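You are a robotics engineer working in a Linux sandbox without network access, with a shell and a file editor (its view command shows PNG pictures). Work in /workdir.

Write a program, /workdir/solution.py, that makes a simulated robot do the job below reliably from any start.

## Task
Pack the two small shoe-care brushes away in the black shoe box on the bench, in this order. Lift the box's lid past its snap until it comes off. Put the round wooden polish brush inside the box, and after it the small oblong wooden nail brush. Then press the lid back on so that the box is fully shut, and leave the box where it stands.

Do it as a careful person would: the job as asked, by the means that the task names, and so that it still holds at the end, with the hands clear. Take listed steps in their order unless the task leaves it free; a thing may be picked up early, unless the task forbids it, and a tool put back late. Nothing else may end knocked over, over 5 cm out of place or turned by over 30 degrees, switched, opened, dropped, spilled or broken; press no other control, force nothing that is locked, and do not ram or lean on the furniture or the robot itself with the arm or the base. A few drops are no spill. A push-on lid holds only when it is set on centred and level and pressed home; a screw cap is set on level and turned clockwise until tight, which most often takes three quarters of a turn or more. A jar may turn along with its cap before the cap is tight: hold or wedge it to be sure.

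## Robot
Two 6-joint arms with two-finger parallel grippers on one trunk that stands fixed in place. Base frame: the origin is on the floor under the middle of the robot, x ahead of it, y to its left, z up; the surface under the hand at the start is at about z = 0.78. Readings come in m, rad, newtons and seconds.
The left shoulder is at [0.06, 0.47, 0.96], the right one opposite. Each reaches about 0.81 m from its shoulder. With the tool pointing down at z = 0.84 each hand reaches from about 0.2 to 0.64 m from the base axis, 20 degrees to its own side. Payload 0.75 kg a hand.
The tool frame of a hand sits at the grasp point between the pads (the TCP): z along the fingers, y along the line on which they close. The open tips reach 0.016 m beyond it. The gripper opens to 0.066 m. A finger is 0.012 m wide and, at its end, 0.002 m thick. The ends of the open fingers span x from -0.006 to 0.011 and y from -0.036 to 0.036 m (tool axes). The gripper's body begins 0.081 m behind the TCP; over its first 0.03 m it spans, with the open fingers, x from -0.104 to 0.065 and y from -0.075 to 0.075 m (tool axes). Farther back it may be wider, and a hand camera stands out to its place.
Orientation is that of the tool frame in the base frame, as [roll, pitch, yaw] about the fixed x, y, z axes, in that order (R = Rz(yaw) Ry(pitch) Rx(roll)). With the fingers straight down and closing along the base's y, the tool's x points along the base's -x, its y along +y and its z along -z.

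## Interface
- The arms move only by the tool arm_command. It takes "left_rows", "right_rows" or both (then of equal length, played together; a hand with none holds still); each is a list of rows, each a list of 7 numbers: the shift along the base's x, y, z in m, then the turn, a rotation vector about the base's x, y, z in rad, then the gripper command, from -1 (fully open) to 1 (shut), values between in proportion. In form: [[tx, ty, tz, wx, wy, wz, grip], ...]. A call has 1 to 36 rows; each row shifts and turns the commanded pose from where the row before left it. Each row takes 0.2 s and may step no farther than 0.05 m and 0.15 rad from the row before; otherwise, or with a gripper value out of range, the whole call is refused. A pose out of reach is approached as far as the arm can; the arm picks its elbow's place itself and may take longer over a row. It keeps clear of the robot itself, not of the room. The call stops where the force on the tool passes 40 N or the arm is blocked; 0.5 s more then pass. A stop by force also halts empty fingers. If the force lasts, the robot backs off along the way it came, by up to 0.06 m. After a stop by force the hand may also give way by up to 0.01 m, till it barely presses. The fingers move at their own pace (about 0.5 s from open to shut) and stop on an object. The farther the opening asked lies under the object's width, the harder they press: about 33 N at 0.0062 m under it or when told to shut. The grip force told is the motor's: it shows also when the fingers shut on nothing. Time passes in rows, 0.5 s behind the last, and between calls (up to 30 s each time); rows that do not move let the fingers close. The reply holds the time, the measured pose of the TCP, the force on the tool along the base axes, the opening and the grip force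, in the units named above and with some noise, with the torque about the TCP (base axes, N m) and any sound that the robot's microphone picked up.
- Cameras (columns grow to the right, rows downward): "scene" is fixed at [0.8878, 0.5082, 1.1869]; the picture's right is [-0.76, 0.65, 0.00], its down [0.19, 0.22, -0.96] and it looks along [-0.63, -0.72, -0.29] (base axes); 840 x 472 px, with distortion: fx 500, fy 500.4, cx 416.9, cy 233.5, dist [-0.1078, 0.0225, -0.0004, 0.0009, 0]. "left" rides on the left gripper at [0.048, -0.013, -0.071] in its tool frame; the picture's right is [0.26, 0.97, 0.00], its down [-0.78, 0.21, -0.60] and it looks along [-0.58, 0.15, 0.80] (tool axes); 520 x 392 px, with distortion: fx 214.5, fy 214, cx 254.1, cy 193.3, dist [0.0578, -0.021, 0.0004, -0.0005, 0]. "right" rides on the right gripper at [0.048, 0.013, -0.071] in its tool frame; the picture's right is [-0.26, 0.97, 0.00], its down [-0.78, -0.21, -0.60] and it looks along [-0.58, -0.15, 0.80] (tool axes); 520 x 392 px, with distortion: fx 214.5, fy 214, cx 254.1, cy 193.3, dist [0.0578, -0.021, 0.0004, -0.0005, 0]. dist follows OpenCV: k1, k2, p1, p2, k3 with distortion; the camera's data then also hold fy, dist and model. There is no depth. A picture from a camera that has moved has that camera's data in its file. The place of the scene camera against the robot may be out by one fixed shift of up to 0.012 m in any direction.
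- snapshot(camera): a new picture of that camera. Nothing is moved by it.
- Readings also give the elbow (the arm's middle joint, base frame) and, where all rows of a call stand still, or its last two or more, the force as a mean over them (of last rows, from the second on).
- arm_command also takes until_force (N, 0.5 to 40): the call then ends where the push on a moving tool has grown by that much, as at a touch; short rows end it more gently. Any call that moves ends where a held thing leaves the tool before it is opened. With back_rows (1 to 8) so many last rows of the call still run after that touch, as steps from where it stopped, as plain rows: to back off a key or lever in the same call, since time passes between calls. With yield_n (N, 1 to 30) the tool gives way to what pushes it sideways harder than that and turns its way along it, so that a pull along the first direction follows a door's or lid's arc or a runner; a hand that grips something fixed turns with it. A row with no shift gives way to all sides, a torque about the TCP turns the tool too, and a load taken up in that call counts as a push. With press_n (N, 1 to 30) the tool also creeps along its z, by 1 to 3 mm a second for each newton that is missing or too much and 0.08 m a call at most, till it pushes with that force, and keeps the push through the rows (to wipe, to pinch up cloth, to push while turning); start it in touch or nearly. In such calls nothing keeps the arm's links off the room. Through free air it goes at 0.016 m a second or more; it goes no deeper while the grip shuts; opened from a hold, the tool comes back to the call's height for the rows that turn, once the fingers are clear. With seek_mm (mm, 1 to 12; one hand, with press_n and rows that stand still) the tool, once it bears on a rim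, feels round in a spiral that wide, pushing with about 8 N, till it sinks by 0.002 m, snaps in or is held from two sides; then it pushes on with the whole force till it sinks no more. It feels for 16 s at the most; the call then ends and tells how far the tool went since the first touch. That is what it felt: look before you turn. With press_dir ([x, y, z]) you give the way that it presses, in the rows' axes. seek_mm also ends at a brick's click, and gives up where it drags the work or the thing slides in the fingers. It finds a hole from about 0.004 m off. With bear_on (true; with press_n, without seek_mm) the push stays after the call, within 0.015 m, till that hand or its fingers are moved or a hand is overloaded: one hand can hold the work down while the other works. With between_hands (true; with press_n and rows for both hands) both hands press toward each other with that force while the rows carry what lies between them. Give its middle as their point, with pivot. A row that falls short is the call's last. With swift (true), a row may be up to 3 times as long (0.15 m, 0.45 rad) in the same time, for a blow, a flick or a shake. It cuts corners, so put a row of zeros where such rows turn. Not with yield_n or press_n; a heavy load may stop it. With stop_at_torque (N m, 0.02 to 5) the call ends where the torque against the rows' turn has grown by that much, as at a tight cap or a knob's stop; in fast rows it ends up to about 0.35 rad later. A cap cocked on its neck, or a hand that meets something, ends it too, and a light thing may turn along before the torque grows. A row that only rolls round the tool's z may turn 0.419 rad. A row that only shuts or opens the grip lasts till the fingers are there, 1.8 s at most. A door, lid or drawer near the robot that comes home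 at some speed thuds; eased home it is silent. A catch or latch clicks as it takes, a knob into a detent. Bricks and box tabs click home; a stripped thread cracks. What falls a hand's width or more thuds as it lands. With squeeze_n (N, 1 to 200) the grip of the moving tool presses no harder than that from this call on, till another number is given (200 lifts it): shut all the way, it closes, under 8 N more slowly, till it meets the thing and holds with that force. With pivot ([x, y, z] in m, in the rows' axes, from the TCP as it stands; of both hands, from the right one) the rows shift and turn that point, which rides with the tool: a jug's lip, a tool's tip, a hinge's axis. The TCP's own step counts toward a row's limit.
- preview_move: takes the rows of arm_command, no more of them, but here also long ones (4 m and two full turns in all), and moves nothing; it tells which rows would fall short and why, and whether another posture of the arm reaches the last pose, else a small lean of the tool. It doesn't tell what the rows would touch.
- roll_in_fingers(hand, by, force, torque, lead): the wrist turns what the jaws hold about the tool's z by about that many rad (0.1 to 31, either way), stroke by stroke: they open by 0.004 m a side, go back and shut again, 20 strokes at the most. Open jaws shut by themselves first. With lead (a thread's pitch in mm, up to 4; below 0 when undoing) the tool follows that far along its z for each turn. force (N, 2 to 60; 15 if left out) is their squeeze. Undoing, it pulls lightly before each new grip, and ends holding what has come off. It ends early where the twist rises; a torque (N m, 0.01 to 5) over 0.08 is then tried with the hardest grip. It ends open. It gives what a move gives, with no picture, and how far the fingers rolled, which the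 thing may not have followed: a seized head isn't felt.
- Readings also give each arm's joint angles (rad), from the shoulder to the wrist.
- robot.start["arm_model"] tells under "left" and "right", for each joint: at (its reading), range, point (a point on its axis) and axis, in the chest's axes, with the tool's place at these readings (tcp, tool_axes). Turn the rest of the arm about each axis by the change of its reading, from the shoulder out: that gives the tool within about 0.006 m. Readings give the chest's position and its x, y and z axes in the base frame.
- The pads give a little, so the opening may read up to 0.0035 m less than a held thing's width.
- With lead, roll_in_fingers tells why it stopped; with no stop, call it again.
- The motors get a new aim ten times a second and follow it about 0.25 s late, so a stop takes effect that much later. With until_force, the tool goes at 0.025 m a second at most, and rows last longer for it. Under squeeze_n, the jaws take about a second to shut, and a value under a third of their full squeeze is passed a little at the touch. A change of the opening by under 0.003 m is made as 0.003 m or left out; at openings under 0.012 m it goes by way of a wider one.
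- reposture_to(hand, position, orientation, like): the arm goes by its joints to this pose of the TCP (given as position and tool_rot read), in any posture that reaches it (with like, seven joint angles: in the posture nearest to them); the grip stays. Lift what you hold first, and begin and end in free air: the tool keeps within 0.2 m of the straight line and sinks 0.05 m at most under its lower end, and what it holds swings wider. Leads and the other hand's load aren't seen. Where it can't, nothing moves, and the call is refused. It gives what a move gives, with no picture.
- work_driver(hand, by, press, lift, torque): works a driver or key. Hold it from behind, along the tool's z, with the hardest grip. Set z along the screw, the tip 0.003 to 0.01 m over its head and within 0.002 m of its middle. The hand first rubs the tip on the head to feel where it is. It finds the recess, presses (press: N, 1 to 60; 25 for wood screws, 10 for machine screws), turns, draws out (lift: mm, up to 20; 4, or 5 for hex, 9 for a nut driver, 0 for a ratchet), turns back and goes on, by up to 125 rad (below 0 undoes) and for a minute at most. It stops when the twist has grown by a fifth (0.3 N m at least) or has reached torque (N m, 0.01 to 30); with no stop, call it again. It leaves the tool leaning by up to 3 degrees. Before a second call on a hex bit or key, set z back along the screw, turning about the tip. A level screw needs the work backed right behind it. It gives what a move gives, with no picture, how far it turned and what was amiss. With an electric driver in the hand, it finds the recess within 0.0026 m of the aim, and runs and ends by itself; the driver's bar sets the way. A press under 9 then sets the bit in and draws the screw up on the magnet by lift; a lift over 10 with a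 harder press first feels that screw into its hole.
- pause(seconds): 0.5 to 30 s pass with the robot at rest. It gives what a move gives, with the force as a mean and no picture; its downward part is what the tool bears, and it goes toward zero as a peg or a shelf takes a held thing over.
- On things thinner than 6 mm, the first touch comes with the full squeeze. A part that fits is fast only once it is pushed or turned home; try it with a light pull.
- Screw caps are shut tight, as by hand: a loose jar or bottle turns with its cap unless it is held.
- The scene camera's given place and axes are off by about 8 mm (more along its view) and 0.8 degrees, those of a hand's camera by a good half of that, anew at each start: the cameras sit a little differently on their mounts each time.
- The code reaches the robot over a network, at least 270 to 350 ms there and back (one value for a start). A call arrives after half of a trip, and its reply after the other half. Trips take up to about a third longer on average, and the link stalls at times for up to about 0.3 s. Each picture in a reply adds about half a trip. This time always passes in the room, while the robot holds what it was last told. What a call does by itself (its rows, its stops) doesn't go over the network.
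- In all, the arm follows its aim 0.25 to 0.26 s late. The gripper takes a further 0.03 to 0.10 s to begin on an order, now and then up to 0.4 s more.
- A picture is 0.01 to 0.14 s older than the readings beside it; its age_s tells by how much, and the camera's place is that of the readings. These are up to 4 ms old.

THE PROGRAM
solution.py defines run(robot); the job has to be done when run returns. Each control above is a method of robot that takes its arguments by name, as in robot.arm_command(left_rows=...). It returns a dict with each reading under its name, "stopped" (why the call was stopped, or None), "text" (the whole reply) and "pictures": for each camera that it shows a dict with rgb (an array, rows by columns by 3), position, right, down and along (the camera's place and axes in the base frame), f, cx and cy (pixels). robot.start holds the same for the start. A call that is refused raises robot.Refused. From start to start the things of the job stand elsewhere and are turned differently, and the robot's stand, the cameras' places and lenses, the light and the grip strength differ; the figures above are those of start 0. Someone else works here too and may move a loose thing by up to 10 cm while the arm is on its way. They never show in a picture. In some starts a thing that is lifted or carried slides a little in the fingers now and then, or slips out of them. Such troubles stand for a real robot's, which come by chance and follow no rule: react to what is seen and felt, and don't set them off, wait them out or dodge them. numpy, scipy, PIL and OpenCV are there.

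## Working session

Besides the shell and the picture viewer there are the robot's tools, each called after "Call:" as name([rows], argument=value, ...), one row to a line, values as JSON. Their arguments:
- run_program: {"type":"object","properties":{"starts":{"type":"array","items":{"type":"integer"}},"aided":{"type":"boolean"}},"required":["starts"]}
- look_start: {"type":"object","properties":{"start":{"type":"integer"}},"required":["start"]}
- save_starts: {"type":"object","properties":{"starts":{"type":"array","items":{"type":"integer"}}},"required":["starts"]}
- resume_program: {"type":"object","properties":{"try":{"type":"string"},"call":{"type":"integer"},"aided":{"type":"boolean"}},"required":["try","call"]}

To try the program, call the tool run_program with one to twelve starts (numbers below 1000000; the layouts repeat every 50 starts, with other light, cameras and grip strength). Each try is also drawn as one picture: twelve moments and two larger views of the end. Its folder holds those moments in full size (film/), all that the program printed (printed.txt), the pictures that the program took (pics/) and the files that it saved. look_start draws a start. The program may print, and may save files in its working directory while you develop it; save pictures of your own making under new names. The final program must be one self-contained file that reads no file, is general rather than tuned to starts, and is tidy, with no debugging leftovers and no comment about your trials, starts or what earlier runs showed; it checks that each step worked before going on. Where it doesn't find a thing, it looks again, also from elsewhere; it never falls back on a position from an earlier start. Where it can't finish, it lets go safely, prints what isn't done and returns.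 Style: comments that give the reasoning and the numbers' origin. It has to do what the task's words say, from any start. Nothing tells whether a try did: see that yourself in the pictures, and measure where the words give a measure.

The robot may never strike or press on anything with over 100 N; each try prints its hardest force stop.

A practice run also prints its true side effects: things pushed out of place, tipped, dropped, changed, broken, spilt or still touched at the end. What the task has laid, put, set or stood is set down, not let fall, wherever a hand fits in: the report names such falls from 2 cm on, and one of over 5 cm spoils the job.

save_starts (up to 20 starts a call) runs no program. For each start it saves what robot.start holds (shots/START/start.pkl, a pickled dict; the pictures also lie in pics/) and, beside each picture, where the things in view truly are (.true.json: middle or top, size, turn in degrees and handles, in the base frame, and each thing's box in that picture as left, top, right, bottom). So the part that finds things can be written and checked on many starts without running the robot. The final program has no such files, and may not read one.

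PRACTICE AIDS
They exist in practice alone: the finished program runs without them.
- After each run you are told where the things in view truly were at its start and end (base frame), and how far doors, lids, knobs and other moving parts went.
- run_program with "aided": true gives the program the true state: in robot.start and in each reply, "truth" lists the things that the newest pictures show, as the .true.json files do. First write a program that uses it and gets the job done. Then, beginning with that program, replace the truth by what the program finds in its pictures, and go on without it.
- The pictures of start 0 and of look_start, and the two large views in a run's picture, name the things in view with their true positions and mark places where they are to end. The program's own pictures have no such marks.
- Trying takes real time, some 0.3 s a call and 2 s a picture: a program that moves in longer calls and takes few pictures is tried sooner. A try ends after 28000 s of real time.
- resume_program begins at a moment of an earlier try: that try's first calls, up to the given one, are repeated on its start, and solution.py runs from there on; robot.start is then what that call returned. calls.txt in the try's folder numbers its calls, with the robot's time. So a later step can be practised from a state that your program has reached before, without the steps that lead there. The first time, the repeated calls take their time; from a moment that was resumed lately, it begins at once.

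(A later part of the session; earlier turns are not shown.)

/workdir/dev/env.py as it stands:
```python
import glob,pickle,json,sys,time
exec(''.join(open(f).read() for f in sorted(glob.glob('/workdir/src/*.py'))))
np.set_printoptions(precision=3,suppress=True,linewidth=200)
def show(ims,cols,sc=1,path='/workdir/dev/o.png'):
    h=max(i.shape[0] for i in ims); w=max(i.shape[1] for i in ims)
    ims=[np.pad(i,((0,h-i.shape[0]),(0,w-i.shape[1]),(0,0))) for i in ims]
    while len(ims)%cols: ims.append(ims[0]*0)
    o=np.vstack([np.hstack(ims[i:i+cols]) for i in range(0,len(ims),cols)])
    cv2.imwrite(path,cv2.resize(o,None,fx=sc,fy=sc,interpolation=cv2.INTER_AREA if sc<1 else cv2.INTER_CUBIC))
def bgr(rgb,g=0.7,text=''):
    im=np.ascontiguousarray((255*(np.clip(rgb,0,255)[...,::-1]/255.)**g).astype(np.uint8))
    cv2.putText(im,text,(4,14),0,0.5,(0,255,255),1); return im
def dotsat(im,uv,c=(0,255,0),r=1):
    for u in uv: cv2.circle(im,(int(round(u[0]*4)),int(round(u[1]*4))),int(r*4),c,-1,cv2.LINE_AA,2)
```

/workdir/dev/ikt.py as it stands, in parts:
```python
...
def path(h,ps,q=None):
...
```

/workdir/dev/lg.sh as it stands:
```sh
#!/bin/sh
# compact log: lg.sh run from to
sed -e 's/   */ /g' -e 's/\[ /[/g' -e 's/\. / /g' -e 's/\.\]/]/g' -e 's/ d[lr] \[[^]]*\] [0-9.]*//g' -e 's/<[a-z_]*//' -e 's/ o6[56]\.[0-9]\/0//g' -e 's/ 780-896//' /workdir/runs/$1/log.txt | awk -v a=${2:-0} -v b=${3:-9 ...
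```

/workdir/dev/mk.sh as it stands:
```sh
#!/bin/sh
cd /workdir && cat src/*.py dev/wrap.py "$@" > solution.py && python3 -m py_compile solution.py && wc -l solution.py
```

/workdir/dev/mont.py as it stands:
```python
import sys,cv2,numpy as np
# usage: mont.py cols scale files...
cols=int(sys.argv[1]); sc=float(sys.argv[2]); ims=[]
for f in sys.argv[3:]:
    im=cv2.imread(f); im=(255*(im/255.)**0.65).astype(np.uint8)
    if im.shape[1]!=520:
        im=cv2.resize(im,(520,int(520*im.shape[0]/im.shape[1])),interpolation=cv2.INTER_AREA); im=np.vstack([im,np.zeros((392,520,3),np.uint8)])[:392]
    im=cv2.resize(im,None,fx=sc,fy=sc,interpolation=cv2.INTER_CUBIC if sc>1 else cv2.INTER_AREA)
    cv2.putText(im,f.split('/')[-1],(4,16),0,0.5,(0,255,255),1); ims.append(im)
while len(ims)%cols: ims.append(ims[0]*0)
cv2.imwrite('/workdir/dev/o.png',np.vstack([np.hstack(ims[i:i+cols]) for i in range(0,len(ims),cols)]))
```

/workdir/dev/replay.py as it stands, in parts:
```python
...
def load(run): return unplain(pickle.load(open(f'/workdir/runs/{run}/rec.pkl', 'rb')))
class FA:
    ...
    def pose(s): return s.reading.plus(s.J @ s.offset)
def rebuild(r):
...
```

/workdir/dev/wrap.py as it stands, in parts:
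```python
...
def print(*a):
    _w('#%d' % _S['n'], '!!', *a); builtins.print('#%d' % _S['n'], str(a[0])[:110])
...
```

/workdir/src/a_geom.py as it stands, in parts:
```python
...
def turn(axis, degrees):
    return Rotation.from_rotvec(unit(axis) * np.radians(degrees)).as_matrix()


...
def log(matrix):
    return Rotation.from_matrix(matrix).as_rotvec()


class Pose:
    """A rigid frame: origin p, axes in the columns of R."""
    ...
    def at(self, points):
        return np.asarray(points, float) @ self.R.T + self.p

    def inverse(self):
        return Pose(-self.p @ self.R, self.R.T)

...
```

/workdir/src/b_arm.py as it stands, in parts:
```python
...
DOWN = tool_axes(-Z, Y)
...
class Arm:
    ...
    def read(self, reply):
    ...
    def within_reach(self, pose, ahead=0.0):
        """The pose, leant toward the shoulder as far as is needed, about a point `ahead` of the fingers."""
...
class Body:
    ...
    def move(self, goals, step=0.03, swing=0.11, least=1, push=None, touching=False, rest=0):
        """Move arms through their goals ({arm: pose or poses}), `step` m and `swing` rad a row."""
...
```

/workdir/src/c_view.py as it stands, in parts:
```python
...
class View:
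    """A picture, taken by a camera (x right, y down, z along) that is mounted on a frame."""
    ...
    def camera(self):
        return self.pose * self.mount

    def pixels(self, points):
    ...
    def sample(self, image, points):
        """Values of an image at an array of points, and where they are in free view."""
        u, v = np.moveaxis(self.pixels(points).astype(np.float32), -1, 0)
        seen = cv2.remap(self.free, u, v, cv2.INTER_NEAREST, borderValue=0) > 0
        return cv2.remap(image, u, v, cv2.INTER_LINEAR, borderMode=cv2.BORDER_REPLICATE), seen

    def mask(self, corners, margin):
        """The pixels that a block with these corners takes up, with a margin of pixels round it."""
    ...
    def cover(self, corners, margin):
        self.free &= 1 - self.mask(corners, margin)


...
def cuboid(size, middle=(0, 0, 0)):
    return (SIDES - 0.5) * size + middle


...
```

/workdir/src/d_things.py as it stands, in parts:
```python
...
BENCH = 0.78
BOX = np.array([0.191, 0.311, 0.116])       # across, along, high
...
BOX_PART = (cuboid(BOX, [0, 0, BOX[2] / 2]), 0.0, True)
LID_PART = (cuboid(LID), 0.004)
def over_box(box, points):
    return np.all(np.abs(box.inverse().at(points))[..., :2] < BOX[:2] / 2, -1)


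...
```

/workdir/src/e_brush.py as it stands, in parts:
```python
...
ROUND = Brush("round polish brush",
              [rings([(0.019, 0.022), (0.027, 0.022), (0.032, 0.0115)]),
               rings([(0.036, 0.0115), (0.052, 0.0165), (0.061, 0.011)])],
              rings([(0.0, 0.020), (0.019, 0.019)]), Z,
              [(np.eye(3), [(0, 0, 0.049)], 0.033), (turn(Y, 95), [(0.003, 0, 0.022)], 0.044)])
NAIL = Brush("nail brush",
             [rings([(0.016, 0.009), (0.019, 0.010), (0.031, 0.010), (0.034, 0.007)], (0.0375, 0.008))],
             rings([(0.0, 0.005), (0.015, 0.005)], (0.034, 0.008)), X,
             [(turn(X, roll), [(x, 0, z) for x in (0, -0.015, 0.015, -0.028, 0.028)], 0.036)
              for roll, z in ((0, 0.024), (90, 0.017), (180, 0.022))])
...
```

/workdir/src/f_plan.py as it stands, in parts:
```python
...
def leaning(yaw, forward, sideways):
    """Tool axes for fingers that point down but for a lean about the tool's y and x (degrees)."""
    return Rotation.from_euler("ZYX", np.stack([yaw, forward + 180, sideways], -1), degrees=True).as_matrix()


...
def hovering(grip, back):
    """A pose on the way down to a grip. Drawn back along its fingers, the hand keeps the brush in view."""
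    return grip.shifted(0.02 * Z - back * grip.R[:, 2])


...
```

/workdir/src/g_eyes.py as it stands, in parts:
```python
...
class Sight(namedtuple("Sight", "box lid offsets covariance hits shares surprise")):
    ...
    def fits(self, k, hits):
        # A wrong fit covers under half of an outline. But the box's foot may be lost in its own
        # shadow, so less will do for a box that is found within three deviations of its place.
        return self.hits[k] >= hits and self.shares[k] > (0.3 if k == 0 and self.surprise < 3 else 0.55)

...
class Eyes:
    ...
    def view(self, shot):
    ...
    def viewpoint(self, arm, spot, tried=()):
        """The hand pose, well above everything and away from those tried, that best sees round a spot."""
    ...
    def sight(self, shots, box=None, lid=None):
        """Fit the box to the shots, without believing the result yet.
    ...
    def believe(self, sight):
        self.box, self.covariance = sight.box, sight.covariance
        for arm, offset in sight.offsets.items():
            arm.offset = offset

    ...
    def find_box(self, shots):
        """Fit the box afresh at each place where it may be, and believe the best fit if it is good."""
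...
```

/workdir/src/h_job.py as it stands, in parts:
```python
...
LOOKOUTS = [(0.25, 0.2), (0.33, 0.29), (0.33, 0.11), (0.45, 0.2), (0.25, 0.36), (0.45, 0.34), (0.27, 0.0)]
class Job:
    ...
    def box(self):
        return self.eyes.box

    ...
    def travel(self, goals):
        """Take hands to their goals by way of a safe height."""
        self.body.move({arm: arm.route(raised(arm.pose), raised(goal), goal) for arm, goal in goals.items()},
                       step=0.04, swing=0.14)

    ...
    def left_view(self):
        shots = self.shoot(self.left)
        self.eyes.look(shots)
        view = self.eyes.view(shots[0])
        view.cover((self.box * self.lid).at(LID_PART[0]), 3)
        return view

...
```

View /workdir/dev/o.png

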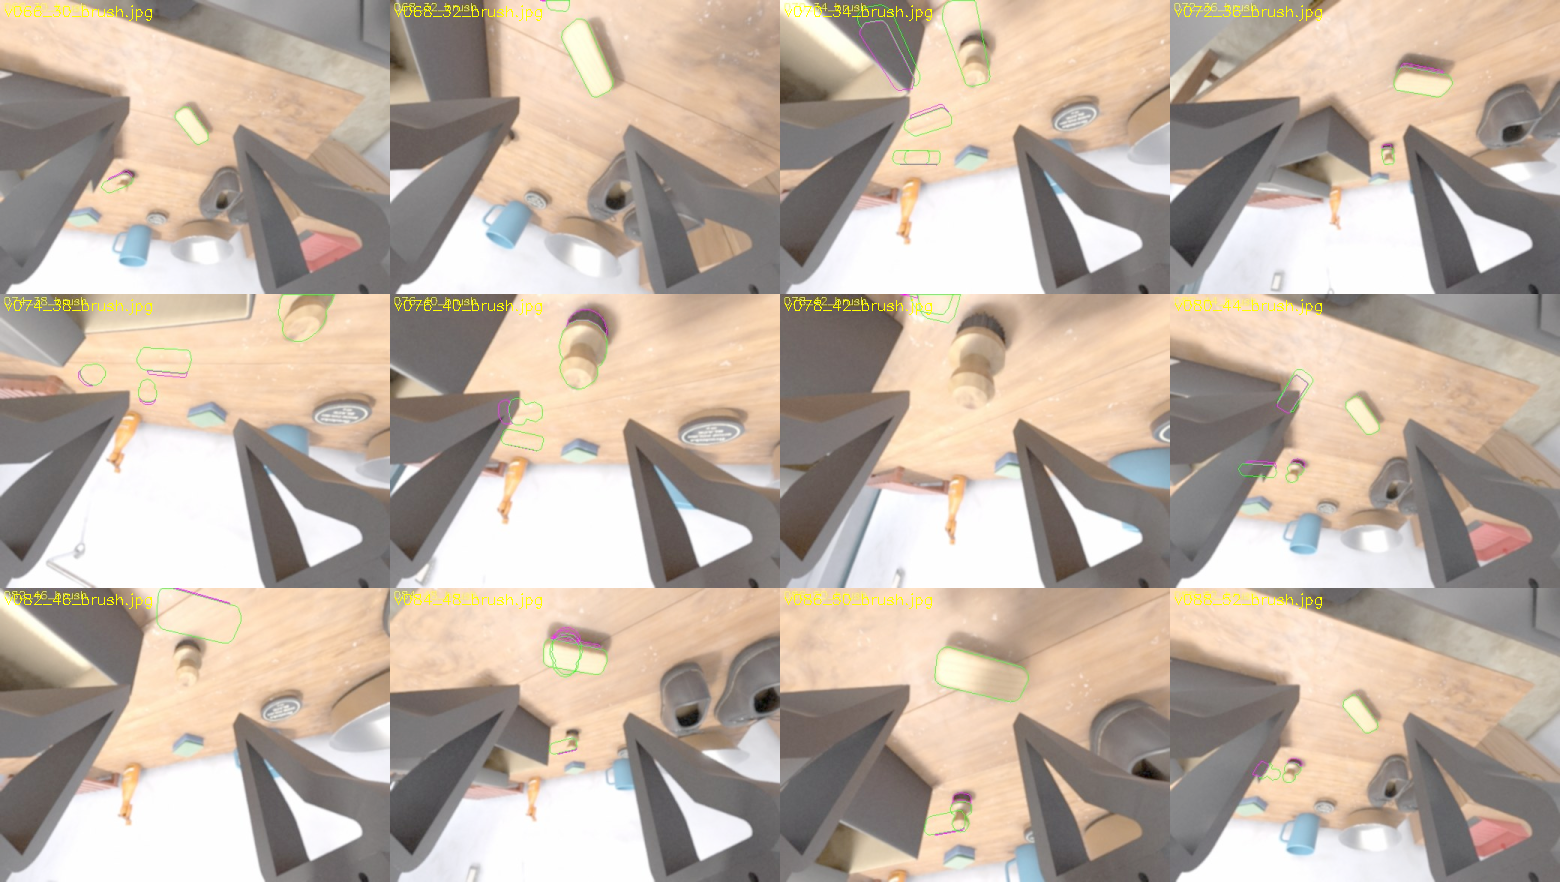

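```bash
cd /workdir && sh dev/lg.sh 023_start6 84 184 200 | grep -v -E "miss|sight" | cut -c1-130 | grep -v "travel.*| $" | head -60; python3 dev/mont.py 5 0.6 $(ls runs/023_start6/*brush.jpg | tail -n +7 | head -20)
```

```text
#84 136s put L[497 6 990] F[14 -16 3] o29.2/25 | round[508 16 968 y143 t15 932-1004]
#85 137s put L[496 6 983] F[11 -12 6] o29.2/25 | round[506 17 960 y140 t15 924-996]
#86 140s put L[493 6 865] F[-21 24 -3] o29.2/25 | round[500 21 843 y142 t2 811-875]
#87 141s put L[494 5 849] F[3 -5 5] o29.2/24 | round[501 19 826 y141 t2 794-858]
#88 143s put L[494 5 846] F[-13 14 0] o43.0/0 | round[506 20 815 y141 t0 784-846]
#89 146s put L[498 6 997] F[18 -19 4] o43.0/0 | 
#91 brushes roun0 [505 12] c0.70 v1.00
#93 brushes nail0 [245 46] c0.72 v0.81 nail0 [364 64] c0.79 v0.67
#95 brushes nail1 [230 -67] c0.73 v0.73 nail0 [368 74] c0.82 v0.86
#97 brushes nail0 [364 67] c0.92 v0.88
#98 173s pick L[380 112 848] F[3 -2 5] | 
#99 brushes nail0 [365 68] c0.91 v0.91
#100 175s pick L[378 100 809] F[4 -2 5] o59.9/0 | 
#101 brushes nail0 [365 68] c0.91 v0.58
#102 178s pick L[377 101 807] F[-2 2 4] o35.1/25 | nail[366 73 797 y69 t0 780-814]
#103 >> ['stopped in row 4 (left hand): the held thing left the tool; the commanded pose is now the measured one']
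#103 180s pick L[378 100 846] F[-2 1 -1] o0.0/18 | nail[368 74 797 y72 t0 780-814]
#103 !! Setback: stopped in row 4 (left hand): the held thing left the tool
#105 brushes nail0 [246 20] c0.50 v1.00 nail0 [393 69] c0.77 v0.33 roun0 [358 43] c0.72 v0.19 nail1 [261 184] c0.47 v1.00
#107 brushes nail0 [366 67] c0.62 v0.38
#107 !! Setback: the nail brush is not where it was
#109 brushes nail0 [242 -29] c0.61 v0.98 nail0 [377 64] c0.81 v0.50
#111 brushes nail0 [366 68] c0.81 v0.75 nail2 [234 -144] c0.43 v0.80
#113 brushes nail0 [240 -91] c0.73 v0.72
#113 !! Setback: the nail brush is not where it was
#115 brushes nail0 [245 19] c0.54 v0.94 nail0 [384 30] c0.80 v0.42 nail0 [400 76] c0.72 v0.25
#117 brushes nail0 [230 -117] c0.66 v0.83 nail0 [368 73] c0.85 v0.56
#119 brushes 
#119 !! Setback: the nail brush is not where it was
#121 brushes nail0 [245 32] c0.78 v0.75 nail2 [246 38] c0.35 v0.75 nail0 [364 62] c0.82 v0.56
#123 brushes nail1 [233 -91] c0.76 v0.70 nail0 [368 73] c0.82 v0.75
#125 brushes roun1 [357 46] c0.84 v0.12
#127 brushes nail0 [365 68] c0.88 v1.00
#129 brushes nail0 [364 68] c0.93 v0.86
#130 259s pick L[378 112 851] F[-11 10 3] | 
#131 brushes nail0 [364 68] c0.92 v0.97
#132 262s pick L[373 101 805] F[1 1 4] o59.8/0 | 
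#133 263s pick L[376 100 808] F[0 -2 -8] o59.8/0 | 
#134 brushes nail0 [364 69] c0.93 v0.66
#135 266s pick L[377 100 811] F[0 -1 -1] o35.5/24 | nail[370 74 797 y70 t0 780-814]
#136 267s pick L[379 100 850] F[-2 0 -10] o35.5/25 | nail[372 75 836 y70 t0 819-853]
#137 274s travel L[485 -38 975] F[-21 22 -7] o35.1/24 | nail[488 -33 939 y-33 t67 887-991]
#140 276s put L[486 -38 984] F[8 -9 -4] o35.1/24 | nail[486 -32 949 y-32 t69 897-1001]
#141 277s put L[485 -37 984] F[22 -24 5] o35.1/24 | nail[486 -31 948 y-33 t69 896-1000]
#142 280s put L[485 -38 882] F[-23 25 -3] o35.1/24 | nail[481 -27 848 y-40 t55 797-898]
#143 282s put L[486 -38 868] F[-7 7 2] o35.1/24 | nail[482 -27 834 y-40 t56 784-884]
#144 283s put L[486 -38 866] F[-10 10 1] o49.1/0 | nail[501 -55 801 y-48 t0 784-818]
#145 286s put L[485 -40 1003] F[16 -16 2] o49.1/0 | 
#147 brushes roun0 [505 9] c0.72 v0.98
#149 brushes roun0 [504 9] c0.76 v1.00 roun1 [519 -93] c0.40 v1.00
#151 brushes roun0 [508 11] c0.73 v1.00
#151 !! Setback: the nail brush is not seen in the box
#153 brushes nail0 [241 41] c0.73 v0.91 nail2 [244 45] c0.49 v0.77 roun1 [350 559] c0.47 v1.00
#155 brushes nail1 [232 -87] c0.73 v0.72 nail1 [246 104] c0.42 v1.00
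#157 brushes roun1 [239 -170] c0.32 v1.00
#157 !! Setback: the nail brush is not where it was
#159 brushes 
#161 brushes 
#163 brushes 
#165 brushes nail0 [606 535] c0.45 v0.50
```

View /workdir/dev/o.png

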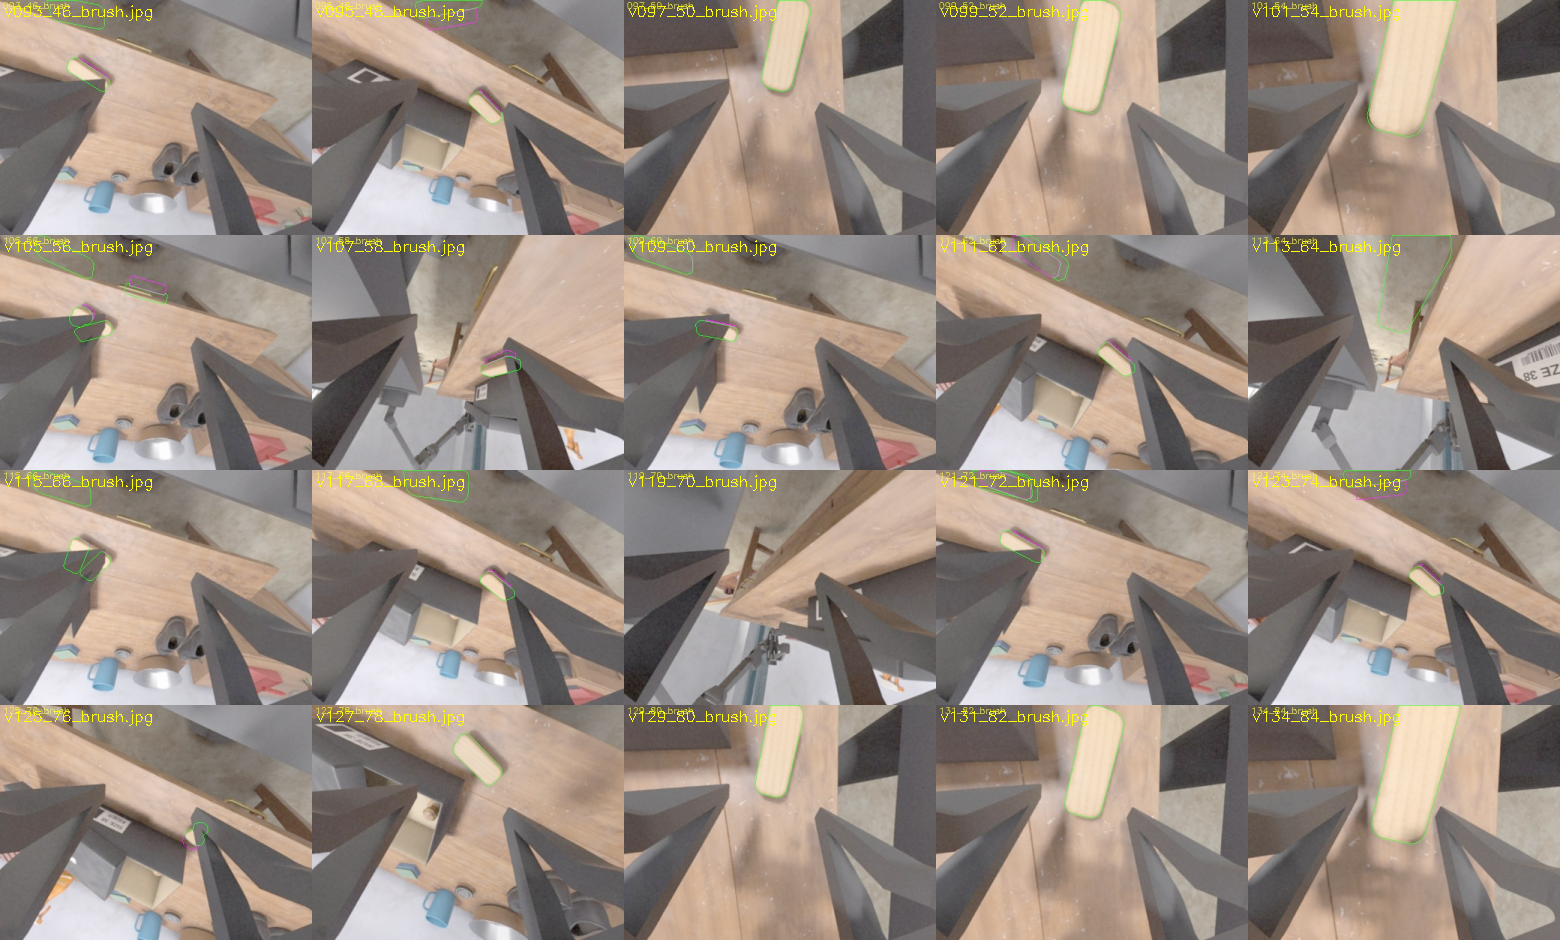

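```bash
cd /workdir
cat > dev/x_collect.py <<'E'
def _collect(self):
    self.find_box()
    T = _S['truth']; off = (self.box.p - T['shoe box']['centre']) * [1, 1, 0]
    left = self.left; rng = np.random.default_rng(int(abs(self.box.p[0]) * 1e7))
    for k in (0, 1 + rng.integers(6)):
        self.travel({left: Pose([*LOOKOUTS[k], 1.04], DOWN)}); self.left_view()
    for name, brush in (('round polish brush', ROUND), ('nail brush', NAIL)):
        t = _S['truth'][name]; p = np.array([*t['centre'][:2], BENCH]) + off
        self.travel({left: self.eyes.viewpoint(left, p + 0.03 * Z)}); self.left_view()
        yaw = rng.uniform(-70, 30) if brush is ROUND else (t['yaw'] + 110) % 180 - 110
        R = leaning(yaw, rng.uniform(-30, 0), 0)
        grip = left.within_reach(Pose(p + Z * (0.06 if brush is ROUND else 0.04), R))
        try:
            self.travel({left: hovering(grip, 0.055)}); self.left_view()
            self.body.move({left: hovering(grip, 0.015)}); self.left_view()
        except Setback as e: print(e)
Job.work = _collect
E
sh dev/mk.sh dev/x_collect.py
```

```text
1760 solution.py
```

Call:
run_program(starts=[100,101,102,103,104,105,106,107,108,109,110,111], aided=true)

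```text
start 100: the program ran to its end; ended at 31 s after 20 calls; force stops 1, the hardest at 40 N; side effects: none; picture: runs/024_start100/film.png
truly, at the start (base frame, m): shoe box middle [0.51, -0.1, 0.838], turned -90.0 degrees; round polish brush middle [0.572, 0.146, 0.811], turned 137.0 degrees; nail brush middle [0.475, 0.135, 0.797], turned 118.0 degrees; box lid middle [0.51, -0.1, 0.882], turned -90.0 degrees
truly, at the end (base frame, m): shoe box middle [0.51, -0.1, 0.838], turned -90.0 degrees; round polish brush middle [0.572, 0.146, 0.811], turned 137.0 degrees; nail brush middle [0.475, 0.135, 0.797], turned 118.0 degrees; box lid middle [0.51, -0.1, 0.882], turned -90.0 degrees; crumb of dried mud middle [0.565, -0.77, 0.786], turned -50.0 degrees
truly, parts that move: right bench drawer slides from 0 (shut) to 320 (open) mm: 0 at the start, 0 to 0 on the way, 0 at the end; left bench drawer slides from 0 (shut) to 320 (open) mm: 0 at the start, 0 to 0 on the way, 0 at the end

start 101: the program ran to its end; ended at 32 s after 19 calls; force stops 0; side effects: none; picture: runs/024_start101/film.png
truly, at the start (base frame, m): shoe box middle [0.46, -0.05, 0.838], turned -90.0 degrees; round polish brush middle [0.542, 0.164, 0.811], turned 26.0 degrees; nail brush middle [0.268, 0.145, 0.797], turned 22.0 degrees; box lid middle [0.46, -0.05, 0.882], turned -90.0 degrees
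truly, at the end (base frame, m): shoe box middle [0.46, -0.05, 0.838], turned -90.0 degrees; round polish brush middle [0.542, 0.164, 0.811], turned 26.0 degrees; nail brush middle [0.268, 0.145, 0.797], turned 22.0 degrees; left bench drawer middle [0.448, 0.2, 0.672], slid to 0.0 (shut 0.0, open 0.32); box lid middle [0.46, -0.05, 0.882], turned -90.0 degrees; crumb of dried mud middle [0.515, -0.72, 0.786], turned -50.0 degrees
truly, parts that move: right bench drawer slides from 0 (shut) to 320 (open) mm: 0 at the start, 0 to 0 on the way, 0 at the end; left bench drawer slides from 0 (shut) to 320 (open) mm: 0 at the start, 0 to 0 on the way, 0 at the end

start 102: the program ran to its end; ended at 30 s after 19 calls; force stops 0; side effects: none; picture: runs/024_start102/film.png
truly, at the start (base frame, m): shoe box middle [0.46, -0.1, 0.838], turned -90.0 degrees; round polish brush middle [0.579, 0.183, 0.811], turned -55.0 degrees; nail brush middle [0.299, 0.2, 0.797], turned 173.0 degrees; box lid middle [0.46, -0.1, 0.882], turned -90.0 degrees
truly, at the end (base frame, m): shoe box middle [0.46, -0.1, 0.838], turned -90.0 degrees; round polish brush middle [0.579, 0.183, 0.811], turned -55.0 degrees; nail brush middle [0.299, 0.2, 0.797], turned 173.0 degrees; box lid middle [0.46, -0.1, 0.882], turned -90.0 degrees; black school shoe middle [0.611, 0.387, 0.822], turned -89.0 degrees; crumb of dried mud middle [0.515, -0.77, 0.786], turned -50.0 degrees; black school shoe middle [0.622, 0.501, 0.823], turned -87.0 degrees
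truly, parts that move: left bench drawer slides from 0 (shut) to 320 (open) mm: 0 at the start, 0 to 0 on the way, 0 at the end; right bench drawer slides from 0 (shut) to 320 (open) mm: 0 at the start, 0 to 0 on the way, 0 at the end

start 103: the program ran to its end; ended at 37 s after 20 calls; force stops 1, the hardest at 40 N; side effects: none; picture: runs/024_start103/film.png
truly, at the start (base frame, m): shoe box middle [0.46, -0.1, 0.838], turned -90.0 degrees; round polish brush middle [0.607, 0.101, 0.811], turned -43.0 degrees; nail brush middle [0.378, 0.241, 0.797], turned -130.0 degrees; box lid middle [0.46, -0.1, 0.882], turned -90.0 degrees
truly, at the end (base frame, m): shoe box middle [0.46, -0.1, 0.838], turned -90.0 degrees; round polish brush middle [0.607, 0.101, 0.811], turned -43.0 degrees; nail brush middle [0.315, 0.317, 0.797], turned -133.0 degrees; black school shoe middle [0.611, 0.387, 0.822], turned -89.0 degrees; box lid middle [0.46, -0.1, 0.882], turned -90.0 degrees; black school shoe middle [0.622, 0.501, 0.823], turned -87.0 degrees; crumb of dried mud middle [0.515, -0.77, 0.786], turned -50.0 degrees

start 104: the program ran to its end; ended at 33 s after 19 calls; force stops 0; side effects: none; picture: runs/024_start104/film.png
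truly, at the start (base frame, m): shoe box middle [0.46, -0.05, 0.838], turned -90.0 degrees; round polish brush middle [0.646, 0.196, 0.811], turned -56.0 degrees; nail brush middle [0.437, 0.291, 0.797], turned -82.0 degrees; box lid middle [0.46, -0.05, 0.882], turned -90.0 degrees
truly, at the end (base frame, m): shoe box middle [0.46, -0.05, 0.838], turned -90.0 degrees; round polish brush middle [0.646, 0.196, 0.811], turned -56.0 degrees; nail brush middle [0.437, 0.291, 0.797], turned -82.0 degrees; black school shoe middle [0.61, 0.438, 0.822], turned -89.0 degrees; black school shoe middle [0.622, 0.551, 0.823], turned -87.0 degrees; box lid middle [0.46, -0.05, 0.882], turned -90.0 degrees; black polish lid middle [0.805, 0.27, 0.799], turned -90.0 degrees; black polish tin middle [0.805, 0.27, 0.79], turned -90.0 degrees

start 105: the program ran to its end; ended at 33 s after 19 calls; force stops 0; side effects: none; picture: runs/024_start105/film.png
truly, at the start (base frame, m): shoe box middle [0.51, -0.1, 0.838], turned -90.0 degrees; round polish brush middle [0.586, 0.233, 0.811], turned 57.0 degrees; nail brush middle [0.34, 0.21, 0.797], turned -31.0 degrees; box lid middle [0.51, -0.1, 0.882], turned -90.0 degrees
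truly, at the end (base frame, m): shoe box middle [0.51, -0.1, 0.838], turned -90.0 degrees; round polish brush middle [0.586, 0.233, 0.811], turned 57.0 degrees; nail brush middle [0.34, 0.21, 0.797], turned -31.0 degrees; box lid middle [0.51, -0.1, 0.882], turned -90.0 degrees; black school shoe middle [0.661, 0.387, 0.822], turned -89.0 degrees; crumb of dried mud middle [0.565, -0.77, 0.786], turned -50.0 degrees
truly, parts that move: right bench drawer slides from 0 (shut) to 320 (open) mm: 0 at the start, 0 to 0 on the way, 0 at the end; left bench drawer slides from 0 (shut) to 320 (open) mm: 0 at the start, 0 to 0 on the way, 0 at the end

start 106: the program ran to its end; ended at 33 s after 19 calls; force stops 0; side effects: shoe box/cap is still touched; picture: runs/024_start106/film.png
truly, at the start (base frame, m): shoe box middle [0.51, -0.1, 0.838], turned -90.0 degrees; round polish brush middle [0.575, 0.17, 0.811], turned 170.0 degrees; nail brush middle [0.367, 0.073, 0.797], turned 68.0 degrees; box lid middle [0.51, -0.1, 0.882], turned -90.0 degrees; crumb of dried mud middle [0.565, -0.77, 0.786], turned -50.0 degrees; crumb of dried mud middle [0.556, -0.847, 0.787], turned 30.0 degrees; crumb of dried mud middle [0.577, -0.819, 0.785], turned -10.0 degrees
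truly, at the end (base frame, m): shoe box middle [0.513, -0.1, 0.838], turned -91.0 degrees; round polish brush middle [0.575, 0.17, 0.811], turned 170.0 degrees; nail brush middle [0.367, 0.073, 0.797], turned 68.0 degrees; box lid middle [0.513, -0.1, 0.882], turned -91.0 degrees; black school shoe middle [0.661, 0.387, 0.822], turned -89.0 degrees
truly, parts that move: left bench drawer slides from 0 (shut) to 320 (open) mm: 0 at the start, 0 to 0 on the way, 0 at the end

start 107: the program ran to its end; ended at 30 s after 19 calls; force stops 0; side effects: none; picture: runs/024_start107/film.png
truly, at the start (base frame, m): shoe box middle [0.46, -0.05, 0.838], turned -90.0 degrees; round polish brush middle [0.565, 0.31, 0.811], turned -26.0 degrees; nail brush middle [0.4, 0.277, 0.797], turned 147.0 degrees; box lid middle [0.46, -0.05, 0.882], turned -90.0 degrees
truly, at the end (base frame, m): shoe box middle [0.46, -0.05, 0.838], turned -90.0 degrees; round polish brush middle [0.565, 0.31, 0.811], turned -26.0 degrees; nail brush middle [0.4, 0.277, 0.797], turned 147.0 degrees; black school shoe middle [0.61, 0.438, 0.822], turned -89.0 degrees; box lid middle [0.46, -0.05, 0.882], turned -90.0 degrees; crumb of dried mud middle [0.515, -0.72, 0.786], turned -50.0 degrees; black polish lid middle [0.805, 0.27, 0.799], turned -90.0 degrees; black polish tin middle [0.805, 0.27, 0.79], turned -90.0 degrees

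start 108: the program ran to its end; ended at 32 s after 19 calls; force stops 0; side effects: none; picture: runs/024_start108/film.png
truly, at the start (base frame, m): shoe box middle [0.46, -0.1, 0.838], turned -90.0 degrees; round polish brush middle [0.575, 0.146, 0.811], turned 146.0 degrees; nail brush middle [0.344, 0.159, 0.797], turned -160.0 degrees; box lid middle [0.46, -0.1, 0.882], turned -90.0 degrees
truly, at the end (base frame, m): shoe box middle [0.46, -0.1, 0.838], turned -90.0 degrees; round polish brush middle [0.575, 0.146, 0.811], turned 146.0 degrees; nail brush middle [0.344, 0.159, 0.797], turned -160.0 degrees; box lid middle [0.46, -0.1, 0.882], turned -90.0 degrees; black school shoe middle [0.61, 0.388, 0.822], turned -89.0 degrees; crumb of dried mud middle [0.515, -0.77, 0.786], turned -50.0 degrees
truly, parts that move: left bench drawer slides from 0 (shut) to 320 (open) mm: 0 at the start, 0 to 0 on the way, 0 at the end

start 109: the program ran to its end; ended at 32 s after 19 calls; force stops 0; side effects: none; picture: runs/024_start109/film.png
truly, at the start (base frame, m): shoe box middle [0.46, -0.05, 0.838], turned -90.0 degrees; round polish brush middle [0.517, 0.193, 0.811], turned -172.0 degrees; nail brush middle [0.358, 0.251, 0.797], turned -81.0 degrees; box lid middle [0.46, -0.05, 0.882], turned -90.0 degrees
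truly, at the end (base frame, m): shoe box middle [0.46, -0.05, 0.838], turned -90.0 degrees; round polish brush middle [0.517, 0.193, 0.811], turned -172.0 degrees; nail brush middle [0.358, 0.251, 0.797], turned -81.0 degrees; black school shoe middle [0.611, 0.437, 0.822], turned -89.0 degrees; box lid middle [0.46, -0.05, 0.882], turned -90.0 degrees

start 110: the program ran to its end; ended at 30 s after 19 calls; force stops 0; side effects: none; picture: runs/024_start110/film.png
truly, at the start (base frame, m): shoe box middle [0.46, -0.1, 0.838], turned -90.0 degrees; round polish brush middle [0.568, 0.212, 0.811], turned 108.0 degrees; nail brush middle [0.496, 0.119, 0.797], turned 1.0 degrees; box lid middle [0.46, -0.1, 0.882], turned -90.0 degrees
truly, at the end (base frame, m): shoe box middle [0.46, -0.102, 0.838], turned -90.0 degrees; round polish brush middle [0.568, 0.212, 0.811], turned 108.0 degrees; nail brush middle [0.496, 0.119, 0.797], turned 1.0 degrees; box lid middle [0.46, -0.102, 0.882], turned -90.0 degrees; black school shoe middle [0.611, 0.387, 0.822], turned -89.0 degrees; black polish lid middle [0.805, 0.22, 0.799], turned -90.0 degrees; black polish tin middle [0.805, 0.22, 0.79], turned -90.0 degrees; black school shoe middle [0.622, 0.501, 0.823], turned -87.0 degrees; sponge middle [0.87, -0.04, 0.796]; crumb of dried mud middle [0.515, -0.77, 0.786], turned -50.0 degrees
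truly, parts that move: left bench drawer slides from 0 (shut) to 320 (open) mm: 0 at the start, 0 to 0 on the way, 0 at the end

start 111: the program ran to its end; ended at 31 s after 19 calls; force stops 0; side effects: none; picture: runs/024_start111/film.png
truly, at the start (base frame, m): shoe box middle [0.46, -0.1, 0.838], turned -90.0 degrees; round polish brush middle [0.589, 0.212, 0.811], turned -110.0 degrees; nail brush middle [0.435, 0.273, 0.797], turned 89.0 degrees; box lid middle [0.46, -0.1, 0.882], turned -90.0 degrees
truly, at the end (base frame, m): shoe box middle [0.46, -0.1, 0.838], turned -90.0 degrees; round polish brush middle [0.589, 0.212, 0.811], turned -110.0 degrees; nail brush middle [0.435, 0.273, 0.797], turned 89.0 degrees; black school shoe middle [0.61, 0.388, 0.822], turned -89.0 degrees; black polish lid middle [0.805, 0.22, 0.799], turned -90.0 degrees; box lid middle [0.46, -0.1, 0.882], turned -90.0 degrees; black polish tin middle [0.805, 0.22, 0.79], turned -90.0 degrees
truly, parts that move: left bench drawer slides from 0 (shut) to 320 (open) mm: 0 at the start, 0 to 0 on the way, 0 at the end
```

```bash
cd /workdir && cat > dev/ds.py <<'E'
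# build dev/ds.pkl: labelled left-camera views
exec(open('/workdir/dev/replay.py').read())
import os
out=[]
if os.path.exists('/workdir/dev/ds.pkl'): out=pickle.load(open('/workdir/dev/ds.pkl','rb'))
done={d['run'] for d in out}
for run in sorted(os.listdir('/workdir/runs')):
    if run<'020' or run in done or not os.path.exists(f'/workdir/runs/{run}/rec.pkl'): continue
    log_=open(f'/workdir/runs/{run}/log.txt').read().split('\n')
    ns={int(l.split()[0][1:]) for l in log_ if '   brushes' in l}
    collect='find_lid' not in ''.join(log_) and not any('pry' in l for l in log_)
    for r in load(run):
        if len(r['shots'])!=1 or r['shots'][0]['arm']!='left' or not(collect or r['n'] in ns): continue
        if 'shoe box' not in r['truth']: continue
        e,shots,k=rebuild(r)
        s=e.sight(shots)
        if s.fits(0,10): e.believe(s)
        v=e.view(shots[0]); T=r['truth']; b=T['shoe box']
        tb=Pose([*b['centre'][:2],BENCH],turn(Z,b['yaw']+90)); M=e.box*tb.inverse()
        tr={}
        for n,key in (('round polish brush','R'),('nail brush','N')):
            if n in T: tr[key]=dict(p=M.at(T[n]['centre']),yaw=T[n]['yaw']+np.degrees(log(M.R)[2]),tilt=T[n]['tilt'],inbox=bool(over_box(tb,np.array(T[n]['centre']))))
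        pic={k:x for k,x in shots[0].picture.items()}
        out.append(dict(run=run,n=r['n'],pic=pic,pose=(v.pose.p,v.pose.R),mount=(v.mount.p,v.mount.R),free=np.packbits(v.free),box=(e.box.p,e.box.R),lid=(e.lid.p,e.lid.R),truth=tr))
pickle.dump(out,open('/workdir/dev/ds.pkl','wb')); print(len(out))
E
cat > dev/dl.py <<'E'
exec(open('/workdir/dev/env.py').read())
DS=pickle.load(open('/workdir/dev/ds.pkl','rb'))
def getview(d,mode='bench'):
    v=View(d['pic'],Pose(*d['pose']),Pose(*d['mount'])); v.free=np.unpackbits(d['free']).reshape(v.free.shape)
    box,lid=Pose(*d['box']),Pose(*d['lid'])
    v.cover((box*lid).at(LID_PART[0]),3)
    if mode=='bench': v.cover(box.at(BOX_PART[0]),3)
    else: v.free&=v.mask(box.at(cuboid([*BOX[:2]-0.016,0],BOX[2]*Z)),1)
    return v,box
def crop(v,p,im,size=120,half=0.06):
    u=v.pixels(p); r=max(int(half*v.K[0,0]/np.linalg.norm(p-v.camera.p)),8)
    M=np.array([[size/2/r,0,size/2-u[0]*size/2/r],[0,size/2/r,size/2-u[1]*size/2/r]])
    return cv2.warpAffine(im,M,(size,size),flags=cv2.INTER_LINEAR)
E
time python3 dev/ds.py && cat > /tmp/a.py <<'E'
exec(open('/workdir/dev/dl.py').read())
ims=[];seen={}
for d in DS:
    t=d['truth'].get('R')
    if not t or t['inbox']: continue
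    v,box=getview(d)
    if not v.sample(v.brown,t['p'][None,None])[1][0,0]: continue
    dist=np.linalg.norm(t['p']-v.camera.p); key=(d['run'],dist<.17,dist<.3)
    if key in seen: continue
    seen[key]=1
    ims.append(crop(v,t['p'],np.ascontiguousarray(d['pic']['rgb'][...,::-1]))); cv2.putText(ims[-1],d['run'][9:]+':%d'%d['n'],(2,10),0,.35,(255,0,0))
print(len(ims)); show(ims,12)
E
python3 /tmp/a.py
```

```text
359
63
real	0m20.996s
user	0m38.363s
sys	0m1.091s
```

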